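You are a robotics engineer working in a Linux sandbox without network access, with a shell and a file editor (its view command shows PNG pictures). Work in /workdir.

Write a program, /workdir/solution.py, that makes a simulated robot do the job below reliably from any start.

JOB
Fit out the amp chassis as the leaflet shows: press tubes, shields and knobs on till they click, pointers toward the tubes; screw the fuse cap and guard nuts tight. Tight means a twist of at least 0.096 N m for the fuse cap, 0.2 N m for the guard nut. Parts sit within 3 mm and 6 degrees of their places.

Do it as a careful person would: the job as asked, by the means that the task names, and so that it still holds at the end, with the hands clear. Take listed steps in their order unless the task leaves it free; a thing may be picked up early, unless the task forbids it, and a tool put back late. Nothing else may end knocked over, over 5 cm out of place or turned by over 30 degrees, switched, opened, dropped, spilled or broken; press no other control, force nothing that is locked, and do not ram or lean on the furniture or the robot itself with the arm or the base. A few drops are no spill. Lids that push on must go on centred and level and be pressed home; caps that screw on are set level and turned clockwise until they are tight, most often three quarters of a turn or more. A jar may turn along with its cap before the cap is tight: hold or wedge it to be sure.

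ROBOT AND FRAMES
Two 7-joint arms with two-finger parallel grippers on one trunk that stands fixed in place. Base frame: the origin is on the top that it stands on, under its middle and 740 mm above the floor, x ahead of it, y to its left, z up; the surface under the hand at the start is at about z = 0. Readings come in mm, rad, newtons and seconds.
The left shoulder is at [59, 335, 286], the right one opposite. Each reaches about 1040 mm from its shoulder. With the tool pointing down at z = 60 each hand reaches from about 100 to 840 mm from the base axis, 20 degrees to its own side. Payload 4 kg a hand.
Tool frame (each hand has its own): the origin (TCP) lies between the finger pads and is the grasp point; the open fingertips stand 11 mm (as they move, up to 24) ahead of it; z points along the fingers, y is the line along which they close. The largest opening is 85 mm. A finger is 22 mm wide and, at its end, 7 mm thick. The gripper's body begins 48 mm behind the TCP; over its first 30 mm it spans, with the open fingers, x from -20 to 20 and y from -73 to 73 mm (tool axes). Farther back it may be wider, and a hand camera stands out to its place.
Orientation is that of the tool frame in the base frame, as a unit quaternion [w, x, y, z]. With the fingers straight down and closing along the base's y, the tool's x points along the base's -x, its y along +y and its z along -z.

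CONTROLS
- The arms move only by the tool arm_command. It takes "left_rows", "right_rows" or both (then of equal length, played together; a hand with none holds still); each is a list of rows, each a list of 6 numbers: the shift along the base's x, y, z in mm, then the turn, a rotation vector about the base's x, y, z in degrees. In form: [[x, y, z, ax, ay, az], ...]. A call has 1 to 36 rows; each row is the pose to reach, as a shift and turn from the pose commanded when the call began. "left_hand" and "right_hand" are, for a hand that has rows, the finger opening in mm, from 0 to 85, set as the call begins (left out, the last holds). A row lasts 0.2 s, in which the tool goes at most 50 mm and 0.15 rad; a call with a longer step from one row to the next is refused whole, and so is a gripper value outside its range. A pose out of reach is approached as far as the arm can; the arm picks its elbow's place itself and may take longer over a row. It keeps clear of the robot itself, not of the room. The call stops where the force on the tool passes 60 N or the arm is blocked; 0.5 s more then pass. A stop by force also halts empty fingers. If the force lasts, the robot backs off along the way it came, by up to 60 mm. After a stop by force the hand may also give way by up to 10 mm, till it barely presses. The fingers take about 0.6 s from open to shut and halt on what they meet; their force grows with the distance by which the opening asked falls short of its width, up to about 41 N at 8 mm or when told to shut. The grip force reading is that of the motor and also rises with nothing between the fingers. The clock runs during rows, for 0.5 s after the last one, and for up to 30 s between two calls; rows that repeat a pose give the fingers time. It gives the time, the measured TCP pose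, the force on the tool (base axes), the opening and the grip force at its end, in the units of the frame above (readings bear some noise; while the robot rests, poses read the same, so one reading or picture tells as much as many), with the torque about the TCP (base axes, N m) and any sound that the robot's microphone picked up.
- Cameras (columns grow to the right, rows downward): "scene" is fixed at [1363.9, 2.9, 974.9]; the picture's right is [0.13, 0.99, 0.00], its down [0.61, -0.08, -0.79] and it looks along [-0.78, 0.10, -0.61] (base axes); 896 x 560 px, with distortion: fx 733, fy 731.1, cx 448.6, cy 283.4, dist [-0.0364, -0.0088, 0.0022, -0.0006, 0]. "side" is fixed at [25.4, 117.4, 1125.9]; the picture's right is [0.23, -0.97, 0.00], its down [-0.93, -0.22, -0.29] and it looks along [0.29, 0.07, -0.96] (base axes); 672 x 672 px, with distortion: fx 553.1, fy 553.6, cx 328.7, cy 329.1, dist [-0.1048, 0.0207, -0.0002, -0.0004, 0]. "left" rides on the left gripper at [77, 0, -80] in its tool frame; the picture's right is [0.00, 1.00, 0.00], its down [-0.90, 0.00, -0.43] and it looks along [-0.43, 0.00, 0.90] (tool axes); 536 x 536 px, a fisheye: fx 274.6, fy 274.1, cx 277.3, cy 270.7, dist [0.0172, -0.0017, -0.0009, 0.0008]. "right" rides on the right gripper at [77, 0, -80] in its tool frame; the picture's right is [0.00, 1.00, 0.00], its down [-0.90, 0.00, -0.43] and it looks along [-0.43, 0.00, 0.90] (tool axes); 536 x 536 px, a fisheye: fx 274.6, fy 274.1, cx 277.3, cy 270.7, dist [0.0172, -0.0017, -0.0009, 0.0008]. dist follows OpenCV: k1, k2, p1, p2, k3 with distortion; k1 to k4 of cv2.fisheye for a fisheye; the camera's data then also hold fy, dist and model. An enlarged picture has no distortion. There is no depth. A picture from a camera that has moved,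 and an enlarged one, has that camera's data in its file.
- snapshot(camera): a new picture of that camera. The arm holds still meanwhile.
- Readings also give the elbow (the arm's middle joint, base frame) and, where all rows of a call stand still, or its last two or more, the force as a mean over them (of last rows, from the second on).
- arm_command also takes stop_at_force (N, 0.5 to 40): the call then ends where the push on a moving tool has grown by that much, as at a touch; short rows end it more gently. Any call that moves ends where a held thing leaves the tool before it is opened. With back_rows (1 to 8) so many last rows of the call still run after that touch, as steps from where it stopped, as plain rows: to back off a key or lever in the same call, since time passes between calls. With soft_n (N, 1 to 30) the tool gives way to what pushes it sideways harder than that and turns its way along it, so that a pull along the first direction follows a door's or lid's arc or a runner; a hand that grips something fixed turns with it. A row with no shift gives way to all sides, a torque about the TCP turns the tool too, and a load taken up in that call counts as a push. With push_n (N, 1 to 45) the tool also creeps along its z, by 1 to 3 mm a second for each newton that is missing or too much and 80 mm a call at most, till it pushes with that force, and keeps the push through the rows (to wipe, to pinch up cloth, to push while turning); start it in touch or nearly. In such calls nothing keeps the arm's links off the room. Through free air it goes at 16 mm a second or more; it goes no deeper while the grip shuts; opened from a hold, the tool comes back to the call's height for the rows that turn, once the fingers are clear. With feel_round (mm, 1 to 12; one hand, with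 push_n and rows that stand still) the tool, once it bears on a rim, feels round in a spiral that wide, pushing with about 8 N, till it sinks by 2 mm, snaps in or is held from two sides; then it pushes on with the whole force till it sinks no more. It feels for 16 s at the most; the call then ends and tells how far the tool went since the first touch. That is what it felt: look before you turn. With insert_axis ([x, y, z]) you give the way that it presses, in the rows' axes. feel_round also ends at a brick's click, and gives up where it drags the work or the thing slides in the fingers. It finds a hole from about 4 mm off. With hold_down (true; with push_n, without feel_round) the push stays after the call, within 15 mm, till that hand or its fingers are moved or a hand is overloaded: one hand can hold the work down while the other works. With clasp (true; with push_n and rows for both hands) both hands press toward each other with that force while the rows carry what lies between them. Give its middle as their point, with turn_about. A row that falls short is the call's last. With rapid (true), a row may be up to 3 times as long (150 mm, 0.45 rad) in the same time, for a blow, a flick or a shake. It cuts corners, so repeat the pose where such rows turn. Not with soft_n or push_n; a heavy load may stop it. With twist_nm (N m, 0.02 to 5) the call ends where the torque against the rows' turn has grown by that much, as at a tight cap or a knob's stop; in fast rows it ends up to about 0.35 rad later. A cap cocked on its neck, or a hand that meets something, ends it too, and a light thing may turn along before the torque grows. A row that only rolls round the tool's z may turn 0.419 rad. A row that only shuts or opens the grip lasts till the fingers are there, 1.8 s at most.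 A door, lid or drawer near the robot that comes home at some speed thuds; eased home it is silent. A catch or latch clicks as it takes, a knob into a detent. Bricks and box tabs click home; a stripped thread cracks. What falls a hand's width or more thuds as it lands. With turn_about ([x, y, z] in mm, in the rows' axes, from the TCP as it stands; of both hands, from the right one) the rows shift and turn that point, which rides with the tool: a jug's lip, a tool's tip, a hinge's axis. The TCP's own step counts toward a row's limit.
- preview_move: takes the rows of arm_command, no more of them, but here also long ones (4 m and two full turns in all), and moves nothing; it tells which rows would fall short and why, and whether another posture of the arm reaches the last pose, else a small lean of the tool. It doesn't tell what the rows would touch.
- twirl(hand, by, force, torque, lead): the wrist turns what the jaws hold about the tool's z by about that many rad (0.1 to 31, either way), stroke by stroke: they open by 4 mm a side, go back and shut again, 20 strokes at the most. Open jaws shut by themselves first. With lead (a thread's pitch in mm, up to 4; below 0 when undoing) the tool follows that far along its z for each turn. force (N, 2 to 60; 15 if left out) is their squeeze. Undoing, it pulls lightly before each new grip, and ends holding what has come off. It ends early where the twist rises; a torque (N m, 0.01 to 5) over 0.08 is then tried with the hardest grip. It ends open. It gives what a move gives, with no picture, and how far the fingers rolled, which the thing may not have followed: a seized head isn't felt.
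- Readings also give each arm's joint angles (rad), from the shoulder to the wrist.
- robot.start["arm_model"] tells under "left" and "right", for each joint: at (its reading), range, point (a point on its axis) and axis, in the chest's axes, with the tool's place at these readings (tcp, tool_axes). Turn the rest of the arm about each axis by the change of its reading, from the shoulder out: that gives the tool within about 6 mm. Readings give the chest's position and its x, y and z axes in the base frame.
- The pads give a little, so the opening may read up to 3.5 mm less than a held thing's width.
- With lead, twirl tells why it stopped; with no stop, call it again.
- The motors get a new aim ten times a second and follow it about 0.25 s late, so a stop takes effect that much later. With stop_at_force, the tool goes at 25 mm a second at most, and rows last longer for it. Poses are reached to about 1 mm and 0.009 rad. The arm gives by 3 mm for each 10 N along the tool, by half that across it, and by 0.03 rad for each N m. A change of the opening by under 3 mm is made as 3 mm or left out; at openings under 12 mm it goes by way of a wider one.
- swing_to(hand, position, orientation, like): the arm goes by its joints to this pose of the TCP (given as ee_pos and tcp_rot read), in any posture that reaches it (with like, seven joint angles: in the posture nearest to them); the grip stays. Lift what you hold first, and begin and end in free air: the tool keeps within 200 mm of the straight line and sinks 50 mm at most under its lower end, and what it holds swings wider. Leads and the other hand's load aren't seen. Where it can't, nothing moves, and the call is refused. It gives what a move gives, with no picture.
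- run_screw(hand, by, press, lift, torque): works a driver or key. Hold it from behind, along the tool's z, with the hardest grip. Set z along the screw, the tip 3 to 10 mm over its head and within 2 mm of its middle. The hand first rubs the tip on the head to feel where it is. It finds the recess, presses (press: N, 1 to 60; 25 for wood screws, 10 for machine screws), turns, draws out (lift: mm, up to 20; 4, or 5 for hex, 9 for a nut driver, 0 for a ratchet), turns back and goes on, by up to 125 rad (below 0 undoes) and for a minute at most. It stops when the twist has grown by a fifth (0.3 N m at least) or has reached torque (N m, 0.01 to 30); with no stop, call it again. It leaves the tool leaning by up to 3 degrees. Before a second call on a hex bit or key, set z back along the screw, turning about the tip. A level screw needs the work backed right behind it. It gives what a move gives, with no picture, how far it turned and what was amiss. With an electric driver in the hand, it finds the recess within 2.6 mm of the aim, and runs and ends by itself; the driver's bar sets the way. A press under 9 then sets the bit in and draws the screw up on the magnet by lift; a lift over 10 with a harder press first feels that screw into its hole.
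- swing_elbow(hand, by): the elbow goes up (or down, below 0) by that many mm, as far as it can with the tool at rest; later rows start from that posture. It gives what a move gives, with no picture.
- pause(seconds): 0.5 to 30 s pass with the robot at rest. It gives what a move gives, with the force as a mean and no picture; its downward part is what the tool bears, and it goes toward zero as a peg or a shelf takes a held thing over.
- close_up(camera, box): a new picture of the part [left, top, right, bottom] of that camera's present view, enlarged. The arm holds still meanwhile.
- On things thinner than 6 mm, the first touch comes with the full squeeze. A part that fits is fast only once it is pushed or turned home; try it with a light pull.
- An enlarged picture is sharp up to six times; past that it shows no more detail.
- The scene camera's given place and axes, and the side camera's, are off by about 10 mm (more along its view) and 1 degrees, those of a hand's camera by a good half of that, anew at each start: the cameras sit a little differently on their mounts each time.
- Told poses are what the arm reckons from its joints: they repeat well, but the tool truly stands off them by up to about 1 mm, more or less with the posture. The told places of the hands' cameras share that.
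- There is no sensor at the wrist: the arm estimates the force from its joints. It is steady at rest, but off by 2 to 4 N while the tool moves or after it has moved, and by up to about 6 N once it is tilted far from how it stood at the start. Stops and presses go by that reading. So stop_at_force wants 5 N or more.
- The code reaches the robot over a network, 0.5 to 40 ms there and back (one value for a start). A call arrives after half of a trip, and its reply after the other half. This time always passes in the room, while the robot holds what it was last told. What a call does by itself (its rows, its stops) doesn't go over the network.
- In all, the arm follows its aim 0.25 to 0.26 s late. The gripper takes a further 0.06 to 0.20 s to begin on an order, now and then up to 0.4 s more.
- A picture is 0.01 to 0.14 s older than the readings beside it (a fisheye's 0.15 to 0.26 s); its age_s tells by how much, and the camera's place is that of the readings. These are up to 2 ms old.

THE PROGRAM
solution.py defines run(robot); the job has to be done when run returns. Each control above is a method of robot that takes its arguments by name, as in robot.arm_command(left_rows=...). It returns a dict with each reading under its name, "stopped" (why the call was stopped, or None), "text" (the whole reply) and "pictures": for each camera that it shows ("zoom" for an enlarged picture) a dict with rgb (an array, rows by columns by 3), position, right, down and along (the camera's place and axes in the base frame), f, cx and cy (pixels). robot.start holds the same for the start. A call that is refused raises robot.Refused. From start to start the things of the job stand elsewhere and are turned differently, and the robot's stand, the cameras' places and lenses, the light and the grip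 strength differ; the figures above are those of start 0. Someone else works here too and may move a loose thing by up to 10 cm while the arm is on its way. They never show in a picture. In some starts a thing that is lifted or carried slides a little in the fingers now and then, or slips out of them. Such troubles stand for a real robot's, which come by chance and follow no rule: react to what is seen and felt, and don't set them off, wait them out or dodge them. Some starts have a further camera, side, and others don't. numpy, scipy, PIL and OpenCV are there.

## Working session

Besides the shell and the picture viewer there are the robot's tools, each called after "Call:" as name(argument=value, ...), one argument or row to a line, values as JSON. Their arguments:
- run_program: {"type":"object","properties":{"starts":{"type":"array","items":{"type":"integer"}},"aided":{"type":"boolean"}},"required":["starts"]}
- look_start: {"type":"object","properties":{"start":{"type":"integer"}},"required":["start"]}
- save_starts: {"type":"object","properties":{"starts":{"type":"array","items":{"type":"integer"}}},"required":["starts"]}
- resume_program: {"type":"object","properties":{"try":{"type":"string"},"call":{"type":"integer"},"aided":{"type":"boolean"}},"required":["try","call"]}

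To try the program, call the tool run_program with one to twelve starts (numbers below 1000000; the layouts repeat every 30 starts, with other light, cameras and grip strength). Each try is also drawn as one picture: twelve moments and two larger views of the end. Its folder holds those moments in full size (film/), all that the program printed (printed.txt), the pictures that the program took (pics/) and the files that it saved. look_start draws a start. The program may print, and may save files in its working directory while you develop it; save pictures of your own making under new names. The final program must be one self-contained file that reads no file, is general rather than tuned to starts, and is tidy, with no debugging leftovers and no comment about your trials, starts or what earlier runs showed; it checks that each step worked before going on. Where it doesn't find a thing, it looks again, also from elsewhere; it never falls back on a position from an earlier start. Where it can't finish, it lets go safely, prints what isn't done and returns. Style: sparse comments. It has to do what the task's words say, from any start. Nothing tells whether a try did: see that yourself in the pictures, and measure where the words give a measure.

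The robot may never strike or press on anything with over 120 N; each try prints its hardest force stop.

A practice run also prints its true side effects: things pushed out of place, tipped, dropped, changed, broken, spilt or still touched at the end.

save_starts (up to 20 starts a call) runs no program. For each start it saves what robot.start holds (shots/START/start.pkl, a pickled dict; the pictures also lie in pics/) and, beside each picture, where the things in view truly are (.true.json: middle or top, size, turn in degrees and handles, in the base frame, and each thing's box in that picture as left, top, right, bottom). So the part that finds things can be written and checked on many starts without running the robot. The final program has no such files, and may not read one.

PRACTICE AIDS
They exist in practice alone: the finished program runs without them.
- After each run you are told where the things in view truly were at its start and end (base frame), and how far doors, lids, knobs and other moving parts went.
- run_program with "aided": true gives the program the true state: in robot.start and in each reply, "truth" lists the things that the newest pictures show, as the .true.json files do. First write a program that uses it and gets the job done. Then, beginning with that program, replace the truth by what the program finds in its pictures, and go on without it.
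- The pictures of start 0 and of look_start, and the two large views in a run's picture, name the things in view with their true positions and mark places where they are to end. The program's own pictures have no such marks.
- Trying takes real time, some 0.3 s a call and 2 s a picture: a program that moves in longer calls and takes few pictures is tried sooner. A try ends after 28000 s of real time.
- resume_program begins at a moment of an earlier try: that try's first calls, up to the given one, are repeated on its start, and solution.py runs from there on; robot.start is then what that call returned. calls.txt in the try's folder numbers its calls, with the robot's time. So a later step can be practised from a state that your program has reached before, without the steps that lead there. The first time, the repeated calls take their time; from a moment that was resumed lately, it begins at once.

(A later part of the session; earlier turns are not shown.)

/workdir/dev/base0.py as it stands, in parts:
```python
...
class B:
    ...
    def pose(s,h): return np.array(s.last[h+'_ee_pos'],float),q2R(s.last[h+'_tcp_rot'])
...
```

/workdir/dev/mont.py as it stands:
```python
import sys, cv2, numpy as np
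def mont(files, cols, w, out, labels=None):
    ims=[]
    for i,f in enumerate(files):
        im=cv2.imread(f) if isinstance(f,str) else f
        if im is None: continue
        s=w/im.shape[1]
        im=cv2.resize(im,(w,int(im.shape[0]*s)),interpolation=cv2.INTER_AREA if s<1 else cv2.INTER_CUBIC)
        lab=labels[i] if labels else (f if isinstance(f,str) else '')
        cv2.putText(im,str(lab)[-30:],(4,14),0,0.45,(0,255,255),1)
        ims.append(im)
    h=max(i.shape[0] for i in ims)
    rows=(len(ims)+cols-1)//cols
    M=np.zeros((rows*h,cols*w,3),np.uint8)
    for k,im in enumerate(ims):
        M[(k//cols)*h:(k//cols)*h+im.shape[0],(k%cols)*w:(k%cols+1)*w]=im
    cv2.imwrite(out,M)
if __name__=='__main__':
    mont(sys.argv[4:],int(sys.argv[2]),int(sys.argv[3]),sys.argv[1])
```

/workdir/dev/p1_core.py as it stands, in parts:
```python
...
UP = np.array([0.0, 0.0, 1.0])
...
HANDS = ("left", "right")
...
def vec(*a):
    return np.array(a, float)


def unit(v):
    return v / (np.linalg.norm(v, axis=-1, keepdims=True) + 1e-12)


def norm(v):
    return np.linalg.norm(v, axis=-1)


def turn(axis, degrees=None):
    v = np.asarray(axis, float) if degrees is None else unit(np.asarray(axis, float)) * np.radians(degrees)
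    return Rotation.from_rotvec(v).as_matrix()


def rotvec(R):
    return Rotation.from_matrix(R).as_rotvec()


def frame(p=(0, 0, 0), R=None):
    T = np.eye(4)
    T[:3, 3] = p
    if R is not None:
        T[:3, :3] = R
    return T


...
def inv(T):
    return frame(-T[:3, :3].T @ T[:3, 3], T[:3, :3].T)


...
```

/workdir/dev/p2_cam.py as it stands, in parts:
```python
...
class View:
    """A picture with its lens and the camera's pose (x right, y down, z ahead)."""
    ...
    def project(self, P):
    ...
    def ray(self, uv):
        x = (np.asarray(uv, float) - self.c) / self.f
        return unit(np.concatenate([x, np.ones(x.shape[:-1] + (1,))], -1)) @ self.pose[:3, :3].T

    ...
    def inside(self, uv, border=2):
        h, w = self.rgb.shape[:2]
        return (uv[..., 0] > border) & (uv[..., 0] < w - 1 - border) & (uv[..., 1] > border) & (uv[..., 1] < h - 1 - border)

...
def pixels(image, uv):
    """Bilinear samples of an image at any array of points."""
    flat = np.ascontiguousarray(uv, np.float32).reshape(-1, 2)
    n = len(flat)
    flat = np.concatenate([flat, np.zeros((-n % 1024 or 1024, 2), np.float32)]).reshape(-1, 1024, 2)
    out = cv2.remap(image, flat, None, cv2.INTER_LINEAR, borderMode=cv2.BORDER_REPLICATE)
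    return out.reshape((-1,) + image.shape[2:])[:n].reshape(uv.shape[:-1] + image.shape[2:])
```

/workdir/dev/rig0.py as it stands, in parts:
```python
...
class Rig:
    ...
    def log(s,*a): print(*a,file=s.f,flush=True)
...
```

View /workdir/view/m1.png

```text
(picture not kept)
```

View /workdir/view/m2.png

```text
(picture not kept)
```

```bash
cd /workdir
cat > dev/ba.py <<'E'
exec(open('/workdir/dev/p1_core.py').read()); exec(open('/workdir/dev/p2_cam.py').read())
import pickle,sys
np.set_printoptions(precision=2,suppress=True,linewidth=150)
L=pickle.load(open('/workdir/runs/006_start0/log.pkl','rb'))
M0=frame((77,0,-80),np.column_stack([[0,1,0],unit(vec(-.9026,0,-.4305)),unit(vec(-.4305,0,.9026))]))
for l in L[:3]+L[18:20]:
    print((inv(l['tool'])@View(l).pose)[:3].ravel())
idx=list(range(25))
sift=cv2.SIFT_create(contrastThreshold=0.015)
F={}
for i in idx:
    g=cv2.cvtColor(L[i]['rgb'],cv2.COLOR_RGB2GRAY); k,d=sift.detectAndCompute(g,None); F[i]=(np.array([p.pt for p in k])-0.25,d)
def tri(Va,Vb,a,b):
    da,db=Va.ray(a),Vb.ray(b); n=unit(np.cross(da,db)); w=Vb.eye-Va.eye
    gap=n@w; c=np.cross(da,db); t=np.sum(np.cross(w,db)*c,1)/np.sum(c*c,1)
    return gap,Va.eye+da*t[:,None]+n*gap[:,None]/2,t
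pairs=[]
bf=cv2.BFMatcher()
for i,j in itertools.combinations(idx,2):
    m=[a for a,b in bf.knnMatch(F[i][1],F[j][1],k=2) if a.distance<0.7*b.distance]
    if len(m)<8: continue
    a=F[i][0][[x.queryIdx for x in m]]; b=F[j][0][[x.trainIdx for x in m]]
    g,P,t=tri(View(L[i]),View(L[j]),a,b)
    ok=(np.abs(g)<20)&(P[:,2]>-25)&(P[:,2]<150)&(t>150)
    if ok.sum()>=6: pairs.append((i,j,a[ok],b[ok]))
print(len(pairs),sum(len(p[2]) for p in pairs))
def mounts(x): return {h:frame(M0[:3,3]+x[o:o+3],turn(x[o+3:o+6]/300)@M0[:3,:3]) for h,o in(('left',0),('right',6))}
def views(x):
    M=mounts(x); V={i:View(L[i],L[i]['tool'],M[L[i]['hand']]) for i in range(len(L))}
    for i in V: V[i].c=V[i].c+x[12]
    return V
def res(x):
    V=views(x); r=[tri(V[i],V[j],a,b)[0] for i,j,a,b in pairs]
    z=np.concatenate([tri(V[i],V[j],a,b)[1][:,2] for i,j,a,b in pairs])
    return np.concatenate(r+[x[:12]/5,[x[12]*100]])
x=np.zeros(13)
for sc in(3,1,0.4):
    s=least_squares(res,x,loss='cauchy',f_scale=sc); x=s.x; print(x,np.median(np.abs(s.fun)))
V=views(x)
for hh in HANDS:
    z=np.concatenate([tri(V[i],V[j],a,b)[1][np.abs(tri(V[i],V[j],a,b)[0])<.5,2] for i,j,a,b in pairs if L[i]['hand']==L[j]['hand']==hh])
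    h,e=np.histogram(z,np.arange(-10,70,1.)); print(hh,[(e[k],h[k]) for k in np.argsort(-h)[:8]])
pickle.dump(mounts(x),open('/workdir/dev/mount0.pkl','wb'))
E
python3 dev/ba.py
```

```text
[ -0.    -0.9   -0.43  76.37   1.    -0.     0.     0.27  -0.    -0.43   0.9  -79.72]
[ -0.    -0.9   -0.43  76.2    1.    -0.     0.     0.27  -0.    -0.43   0.9  -79.36]
[  0.    -0.9   -0.43  76.15   1.     0.     0.    -0.24  -0.    -0.43   0.9  -79.71]
[ -0.    -0.9   -0.43  76.62   1.    -0.    -0.    -0.79   0.    -0.43   0.9  -80.49]
[ -0.    -0.9   -0.43  77.91   1.    -0.    -0.    -0.18   0.    -0.43   0.9  -80.09]
123 3250
[-9.36 -0.73  1.11 -3.87  1.51 -1.36 -3.48  3.92  3.57  0.13 -1.08  0.83 -0.01] 0.45432468263419523
[-9.48 -0.42  1.19 -3.53  1.62 -1.52 -3.44  3.84  3.91  0.08 -1.19  0.79 -0.  ] 0.4391698100184324
[-9.7  -0.38  1.15 -3.48  1.8  -1.62 -3.54  3.97  4.14  0.15 -1.14  0.94 -0.  ] 0.4259845598451573
left [(np.float64(23.0), np.int64(5)), (np.float64(8.0), np.int64(4)), (np.float64(24.0), np.int64(4)), (np.float64(26.0), np.int64(4)), (np.float64(34.0), np.int64(4)), (np.float64(51.0), np.int64(4)), (np.float64(12.0), np.int64(3)), (np.float64(5.0), np.int64(3))]
right [(np.float64(53.0), np.int64(591)), (np.float64(54.0), np.int64(499)), (np.float64(55.0), np.int64(95)), (np.float64(52.0), np.int64(89)), (np.float64(51.0), np.int64(16)), (np.float64(56.0), np.int64(13)), (np.float64(57.0), np.int64(12)), (np.float64(59.0), np.int64(9))]
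```

```bash
cd /workdir; cat >> dev/ba.py <<'E'
for i,l in enumerate(L[:25]):
    D=inv(l['tool']@M0)@View(l).pose
    print(i,l['hand'],View(l).eye-(l['tool']@M0)[:3,3],np.degrees(rotvec(D[:3,:3])))
for l in L: l['tool2']=l['tool']; l['tool']=View(l).pose@inv(M0)
x=np.zeros(13)
for sc in(3,1,0.4):
    s=least_squares(res,x,loss='cauchy',f_scale=sc); x=s.x; print(x,np.median(np.abs(s.fun)))
E
python3 dev/ba.py | tail -29; cat runs/006_start0/pics/002_zoom.json
```

```text
right [(np.float64(53.0), np.int64(591)), (np.float64(54.0), np.int64(499)), (np.float64(55.0), np.int64(95)), (np.float64(52.0), np.int64(89)), (np.float64(51.0), np.int64(16)), (np.float64(56.0), np.int64(13)), (np.float64(57.0), np.int64(12)), (np.float64(59.0), np.int64(9))]
0 right [ 0.45  0.27 -0.52] [-0.06  0.03  0.05]
1 right [ 0.45  0.27 -0.92] [-0.03  0.01  0.01]
2 right [ 0.65 -0.25 -0.62] [-0.05  0.07 -0.06]
3 right [ 0.84 -0.21 -0.85] [-0.02  0.05  0.01]
4 right [ 0.7   0.03 -0.5 ] [ 0.03 -0.06 -0.02]
5 right [ 0.97 -0.03 -0.58] [-0.   -0.06 -0.02]
6 right [ 0.69  0.11 -0.51] [ 0.02 -0.01 -0.02]
7 right [ 0.65  0.2  -0.34] [ 0.01 -0.05 -0.06]
8 right [ 0.7   0.21 -0.5 ] [-0.05  0.02 -0.02]
9 right [ 0.8   0.37 -0.5 ] [-0.    0.02 -0.01]
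10 right [ 0.75 -0.03 -0.72] [-0.08 -0.07  0.03]
11 right [ 0.74  0.49 -0.38] [0.08 0.02 0.04]
12 right [ 0.36  0.29 -0.16] [ 0.01 -0.08  0.02]
13 right [ 0.55  0.12 -0.49] [ 0.03 -0.03  0.06]
14 right [ 0.99  0.21 -0.42] [ 0.   -0.03  0.03]
15 right [ 0.99  0.47 -0.33] [ 0.04 -0.03 -0.09]
16 right [ 0.7   0.29 -0.7 ] [-0.05 -0.03  0.01]
17 right [ 0.66  0.23 -0.85] [-0.03 -0.04 -0.02]
18 left [ 0.55 -0.79  0.28] [ 0.1  -0.06  0.04]
19 left [ 0.18 -0.91  0.09] [ 0.05 -0.06  0.  ]
20 left [ 0.18 -1.07  0.41] [ 0.01 -0.04  0.01]
21 left [ 0.19 -1.04  0.33] [ 0.02 -0.02 -0.03]
22 left [ 0.62 -1.    0.16] [ 0.03 -0.03 -0.  ]
23 left [-0.03 -0.89  0.28] [-0.01 -0.01 -0.04]
24 left [-0.04 -0.86  0.33] [0.02 0.02 0.02]
[-10.84   0.5    0.09  -2.83   3.11  -1.12  -3.55   3.81   3.36   0.17  -0.68   0.73  -0.31] 0.4501849134775154
[-11.67   1.27  -0.1   -2.07   3.87  -1.01  -3.5    3.79   3.8    0.27  -0.74   0.68  -0.45] 0.4250669586602776
[-11.82   1.76  -0.05  -1.58   4.07  -1.    -3.48   3.85   3.9    0.31  -0.75   0.76  -0.47] 0.41298831663980323
{"position": [322.1, 69.6, 394.2], "right": [0.0032, 1.0, 0.0021], "down": [0.9999, -0.0033, 0.0105], "along": [0.0105, 0.0021, -0.9999], "f": 321.9, "cx": 268.5, "cy": 269.3, "age_s": 0.167}
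```

```bash
cd /workdir; cat > dev/meas.py <<'E'
exec(open('/workdir/dev/p1_core.py').read()); exec(open('/workdir/dev/p2_cam.py').read())
import pickle,sys
sys.path.insert(0,'/workdir/dev')
from mont import mont
np.set_printoptions(precision=2,suppress=True,linewidth=150)
M0=frame((77,0,-80),np.column_stack([[0,1,0],unit(vec(-.9026,0,-.4305)),unit(vec(-.4305,0,.9026))]))
def ortho(v,o,ex,ey,xr,yr,s,grid=10,gamma=1.0,lab=2):
    """image with columns along ex, rows along ey"""
    a=np.arange(xr[0],xr[1],1/s); b=np.arange(yr[0],yr[1],1/s)
    P=np.array(o,float)+a[None,:,None]*np.array(ex,float)+b[:,None,None]*np.array(ey,float)
    uv=v.project(P); im=pixels(v.rgb,uv)*v.inside(uv,0)[...,None]
    im=(255*(im/255.)**gamma).astype(np.uint8)[...,::-1].copy()
    if grid:
        ov=im.copy()
        for g in range(int(np.ceil(xr[0]/grid))*grid,int(xr[1]),grid):
            x=int(round((g-xr[0])*s)); cv2.line(ov,(x,0),(x,len(b)),(255,255,0) if g%(5*grid)==0 else (0,255,0),1)
            if g%(lab*grid)==0: cv2.putText(im,str(g),(x+1,len(b)-3),0,.38,(255,255,255),1)
        for g in range(int(np.ceil(yr[0]/grid))*grid,int(yr[1]),grid):
            y=int(round((g-yr[0])*s)); cv2.line(ov,(0,y),(len(a),y),(255,255,0) if g%(5*grid)==0 else (0,255,0),1)
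            if g%(lab*grid)==0: cv2.putText(im,str(g),(1,y-2),0,.38,(255,255,255),1)
        im=cv2.addWeighted(im,.8,ov,.2,0)
    return im
E
cat > /tmp/t.py <<'E'
exec(open('/workdir/dev/meas.py').read())
L=pickle.load(open('/workdir/runs/006_start0/log.pkl','rb'))
x=np.array([-3.48,3.85,3.9,.31,-.75,.76]); M=frame(M0[:3,3]+x[:3],turn(x[3:]/300)@M0[:3,:3])
V=[View(l,View(l).pose@inv(M0),M) for l in L]
for v in V: v.c=v.c-.5
a=ortho(V[1],(325,70,54),(0,1,0),(1,0,0),(-10,220),(-110,110),4.3)
b=ortho(V[2],(325,70,54),(0,1,0),(1,0,0),(-220,10),(-110,110),4.3,gamma=.7)
cv2.imwrite('/workdir/view/m1.png',np.hstack([b,a]))
E
python3 /tmp/t.py
```

```text
(no output)
```

View /workdir/view/m1.png

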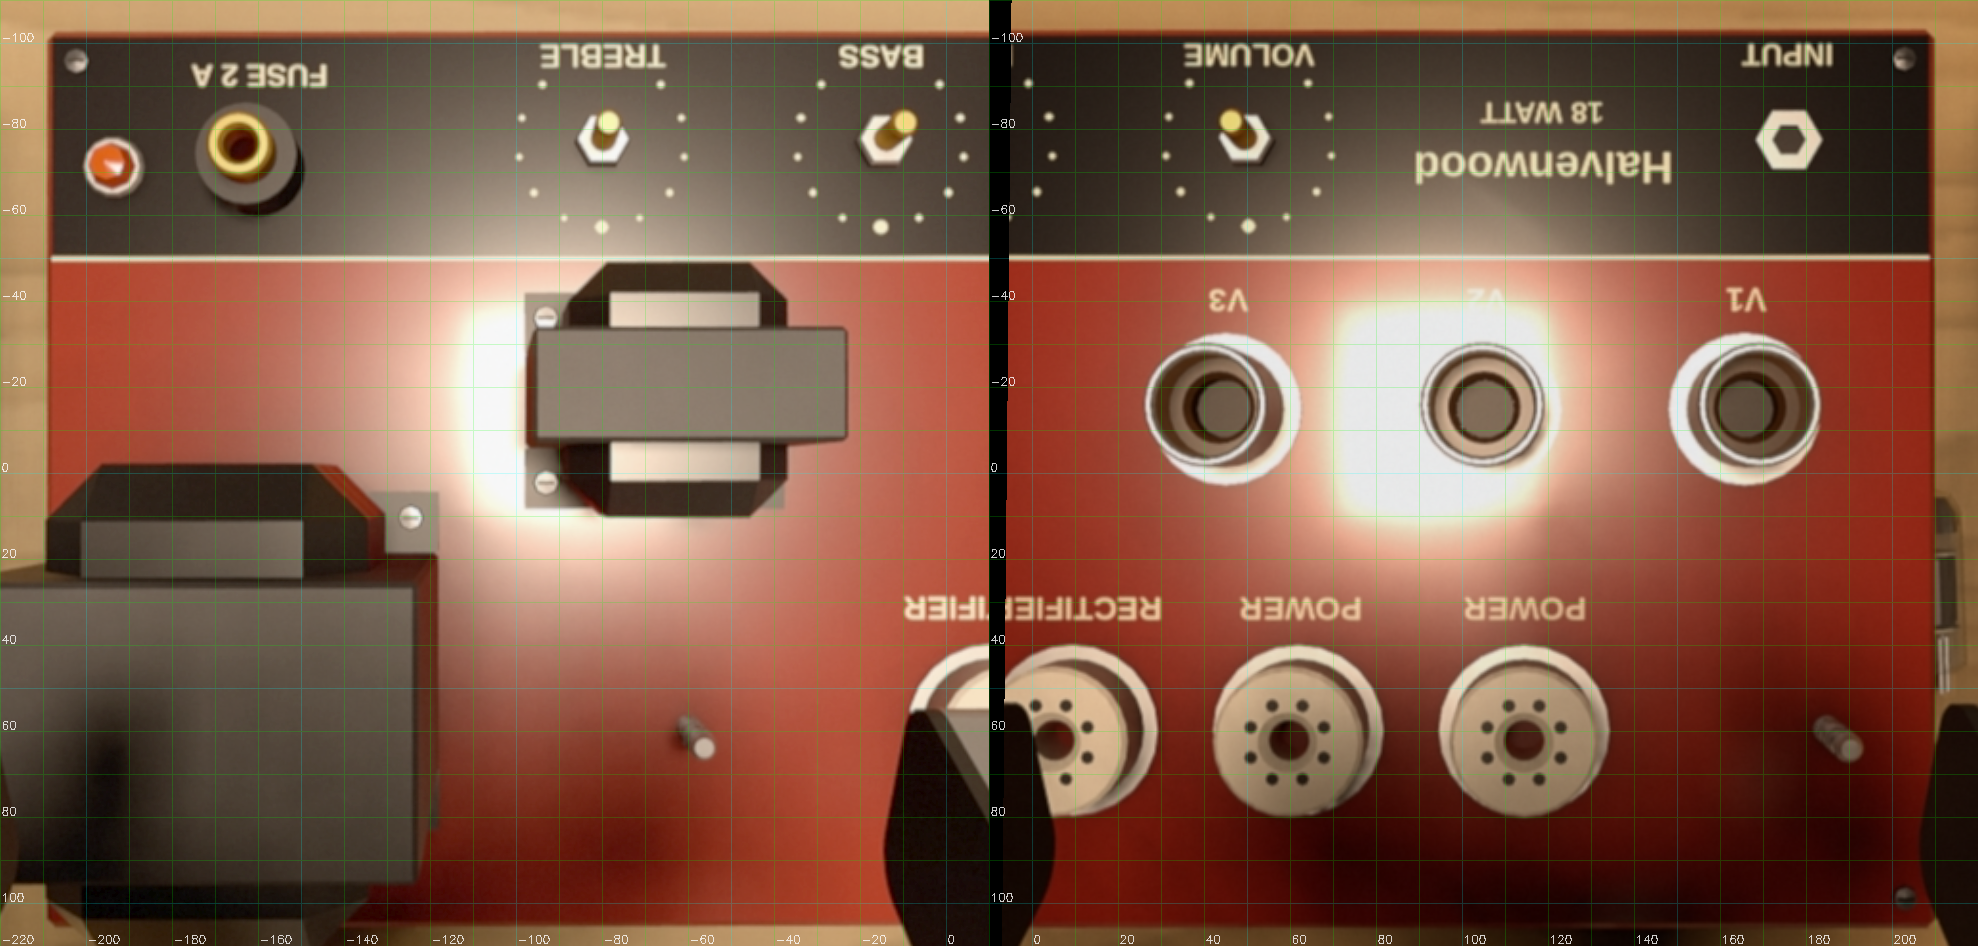

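```bash
cd /workdir; cat > dev/ba2.py <<'E'
exec(open('/workdir/dev/meas.py').read())
import scipy.sparse as sp
L=pickle.load(open('/workdir/runs/006_start0/log.pkl','rb'))[:13]
x=np.array([-3.48,3.85,3.9,.31,-.75,.76]); M=frame(M0[:3,3]+x[:3],turn(x[3:]/300)@M0[:3,:3])
V=[View(l,View(l).pose@inv(M0),M) for l in L]
for v in V: v.c=v.c-.5; v.g=cv2.GaussianBlur(cv2.cvtColor(v.rgb,cv2.COLOR_RGB2GRAY).astype('f4'),(0,0),.7); v.p0=v.pose.copy()
# name,x,y,z,r,sign(+1 brighter inside)
F=[]
for y in(114,62,10):
    F.append(['octflange',60,y,54,19.7,1]); F.append(['octhole',60,y,64,4.5,-1])
    for k in range(8): a=np.radians(22.5+45*k); F.append(['pin',60+9*np.cos(a),y+9*np.sin(a),64,1.4,-1])
for y in(166,105.5,45.5):
    F.append(['preflange',-15,y,54,17.5,1]); F.append(['pretop_in',-15,y,72,11.5,-1])
for y in(50,-15.3,-80):
    F.append(['shaft',-77,y,70,2.6,1]); F.append(['dot',-57.3,y,54,1.7,1])
    for k in(-4,-3,-2,-1,1,2,3,4,5,-5): a=np.radians(27*k); F.append(['sdot',-76.6+19.3*np.cos(a),y+19.3*np.sin(a),54,1.0,1])
F+= [['stud',60,184,72,2.4,1],['stud',60,-60,72,2.4,1],['fuse_o',-72,-161,74,7,1],['fuse_i',-72,-161,74,4.8,-1],['lamp',-71,-192,55,6.8,1],['screw',-96,203,55,2.5,1],['screw',-96,-202,55,2.5,1],['screw',98,203,55,2.5,1]]
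X=np.array([f[1:5] for f in F],float); X[:,:2]+=(325,70); sg=np.array([f[5] for f in F]); X0=X.copy()
a=np.arange(16)*np.pi/8; ring=np.c_[np.cos(a),np.sin(a),0*a]
D=np.zeros((len(V),6))
def setv(D):
    for v,d in zip(V,D): v.pose=frame(v.p0[:3,3]+d[:3]-np.cross(d[3:]/300,v.p0[:3,2]*300),turn(d[3:]/300)@v.p0[:3,:3])
for it,w in enumerate((5,4,3,2.5,2,2)):
    obs=[]
    for v in V:
        P=X[:,None,:3]+X[:,None,3:]*ring; uv=v.project(P); t=v.project(P+.1*np.cross(UP,ring))-uv; n=unit(np.stack([t[...,1],-t[...,0]],-1)); n*=np.sign(np.sum(n*(uv-uv.mean(1,keepdims=True)),-1))[...,None]
        s=np.arange(-w,w+.1,.25); pr=pixels(v.g,uv[...,None,:]+n[...,None,:]*s[:,None]); g=-(pr[...,4:]-pr[...,:-4])*sg[:,None,None]
        k=g.argmax(-1); ok=(g.max(-1)>8)&(k>0)&(k<g.shape[-1]-1)&v.inside(uv,6); ok&=(ok.mean(1)>.55)[:,None]
        obs.append((ok,uv+n*s[2:-2][k][...,None],n))
    def res(p):
        Xp=p[:X.size].reshape(-1,4); Dp=p[X.size:].reshape(-1,6); setv(Dp); P=Xp[:,None,:3]+Xp[:,None,3:]*ring
        return np.concatenate([np.sum((v.project(P)-m)*n,-1)[ok] for v,(ok,m,n) in zip(V,obs)]+[Dp.ravel()*.7,(Xp-X0).ravel()*.02])
    r=least_squares(res,np.r_[X.ravel(),D.ravel()],loss='cauchy',f_scale=w/6,max_nfev=8); X=r.x[:X.size].reshape(-1,4); D=r.x[X.size:].reshape(-1,6); setv(D); print(np.median(np.abs(r.fun)))
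cnt=sum((o[0].mean(1)>.5)*1 for o in obs)
for f,x,c in zip(F,X,cnt):
    if f[0] not in('pin','sdot'): print(f[0],x-(325,70,0,0),c)
for k in range(3):
    p=X[2+10*k:10+10*k]; print('pins',p.mean(0)-(325,70,0,0),norm(p[:,:2]-p[:,:2].mean(0)).mean())
p=X[[f[0]=='sdot' for f in F]]-(325,70,0,0); print(p[:10], p[:,2].mean())
print(D)
pickle.dump([v.pose for v in V],open('/workdir/dev/poses0.pkl','wb'))
E
time python3 dev/ba2.py
```

```text
0.318664332307053
0.21507480032795323
0.22661794175452438
0.2352677056261107
0.2326336584698911
0.23282371858084805
octflange [ 59.   114.2   55.54  19.66] 8
octhole [ 59.01 114.22  65.4    4.4 ] 8
octflange [59.   62.12 55.52 19.62] 9
octhole [59.04 62.13 65.38  4.37] 9
octflange [59.06 10.02 55.42 19.64] 10
octhole [59.01 10.02 65.43  4.38] 9
preflange [-15.11 165.3   54.43  17.61] 8
pretop_in [-15.12 165.34  71.46  11.72] 8
preflange [-15.11 105.25  54.41  17.67] 7
pretop_in [-15.12 105.2   71.34  11.66] 8
preflange [-15.1   45.16  54.37  17.62] 9
pretop_in [-15.12  45.11  71.36  11.73] 9
shaft [-77.25  50.11  69.36   2.31] 8
dot [-57.75  50.11  53.3    1.55] 9
shaft [-77.27 -15.08  69.33   2.3 ] 9
dot [-57.72 -15.02  53.26   1.62] 11
shaft [-77.25 -80.19  69.27   2.28] 8
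dot [-57.74 -80.19  53.21   1.55] 7
stud [ 59.04 184.34  73.73   2.06] 8
stud [ 59.1  -60.06  73.49   2.08] 8
fuse_o [ -71.2  -160.37   74.19    6.43] 7
fuse_i [ -71.24 -160.4    74.3     4.42] 7
lamp [ -71.23 -193.44   55.1     6.94] 7
screw [-96.29 202.37  54.3    2.54] 7
screw [ -96.27 -202.55   53.88    2.57] 7
screw [-2206.78   135.03  4600.73  2293.64] 0
pins [ 59.02 114.21  67.46   1.22] 8.73612014015883
pins [59.   62.09 67.48  1.22] 8.737680387930027
pins [59.01 10.03 67.46  1.22] 8.746747557270677
[[-83.26  31.48  53.25   0.89]
 [-74.11  30.84  53.23   0.89]
 [-65.7   34.29  53.34   0.98]
 [-59.89  41.28  53.29   0.86]
 [-59.87  58.89  53.26   0.85]
 [-65.76  65.92  53.33   0.94]
 [-74.13  69.36  53.26   0.84]
 [-83.27  68.7   53.24   0.87]
 [-91.08  63.92  53.16   0.89]
 [-91.    36.26  53.3    0.94]] 53.27556284013717
[[ 0.48  0.21 -0.11  0.87  0.23  0.2 ]
 [-0.26 -0.18 -0.76 -0.39  0.47  0.04]
 [-0.18 -0.08  0.29  0.51  0.06 -0.08]
 [ 0.09  0.11  0.18 -0.   -0.18 -0.42]
 [-0.11  0.   -0.23  0.52  0.18  0.14]
 [-0.03  0.36  0.69  0.77 -1.12 -0.15]
 [ 0.13 -0.04 -0.34  1.26 -0.25 -0.  ]
 [ 0.16 -0.36 -0.49  0.4   0.14 -0.09]
 [-0.41  0.18 -0.21 -0.49 -1.05  0.  ]
 [ 0.23  0.32  0.51  0.06 -1.15  0.31]
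 [ 0.07 -0.29  0.14 -0.05 -0.13 -0.34]
 [-0.12 -0.5   0.48 -0.68 -0.28 -0.48]
 [ 0.04  0.07 -0.11 -0.28 -0.2   0.34]]
real	0m30.741s
user	0m43.127s
sys	0m1.702s
```

```bash
cd /workdir
cat > /tmp/t.py <<'E'
exec(open('/workdir/dev/meas.py').read())
L=pickle.load(open('/workdir/runs/006_start0/log.pkl','rb'))
x=np.array([-9.5,-.4,1.1,-3.5,1.7,-1.5]); M=frame(M0[:3,3]+x[:3],turn(x[3:]/300)@M0[:3,:3])
V=[View(l,View(l).pose@inv(M0),M) for l in L]
ims=[]
for i,ax in((25,1),(26,1),(27,1),(29,0)):
    T=L[i]['other']; ims.append(ortho(V[i],T[:3,3],T[:3,ax],T[:3,2],(-85,85) if ax else (-60,110),(-200,35),2.9,gamma=.45))
cv2.imwrite('/workdir/view/m1.png',np.hstack(ims))
x=np.array([-3.48,3.85,3.9,.31,-.75,.76]); MR=frame(M0[:3,3]+x[:3],turn(x[3:]/300)@M0[:3,:3])
VR=[View(l,View(l).pose@inv(M0),MR) for l in L]
ims=[ortho(VR[13],(334,-336,123),(0,1,0),(1,0,0),(-50,50),(-150,150),3,gamma=.6),ortho(VR[13],(334,-336,11),(0,1,0),(1,0,0),(-50,160),(-150,190),3*300/340,gamma=.6)[:900],
 ortho(VR[14],(334,-336+23,0),(0,0,1),(1,0,0),(0,140),(-150,150),3,gamma=.5),ortho(V[18],(325,415,26),(0,1,0),(1,0,0),(-160,160),(-150,150),3,gamma=.8)]
cv2.imwrite('/workdir/view/m2.png',np.hstack(ims))
E
python3 /tmp/t.py
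```

```text
(no output)
```

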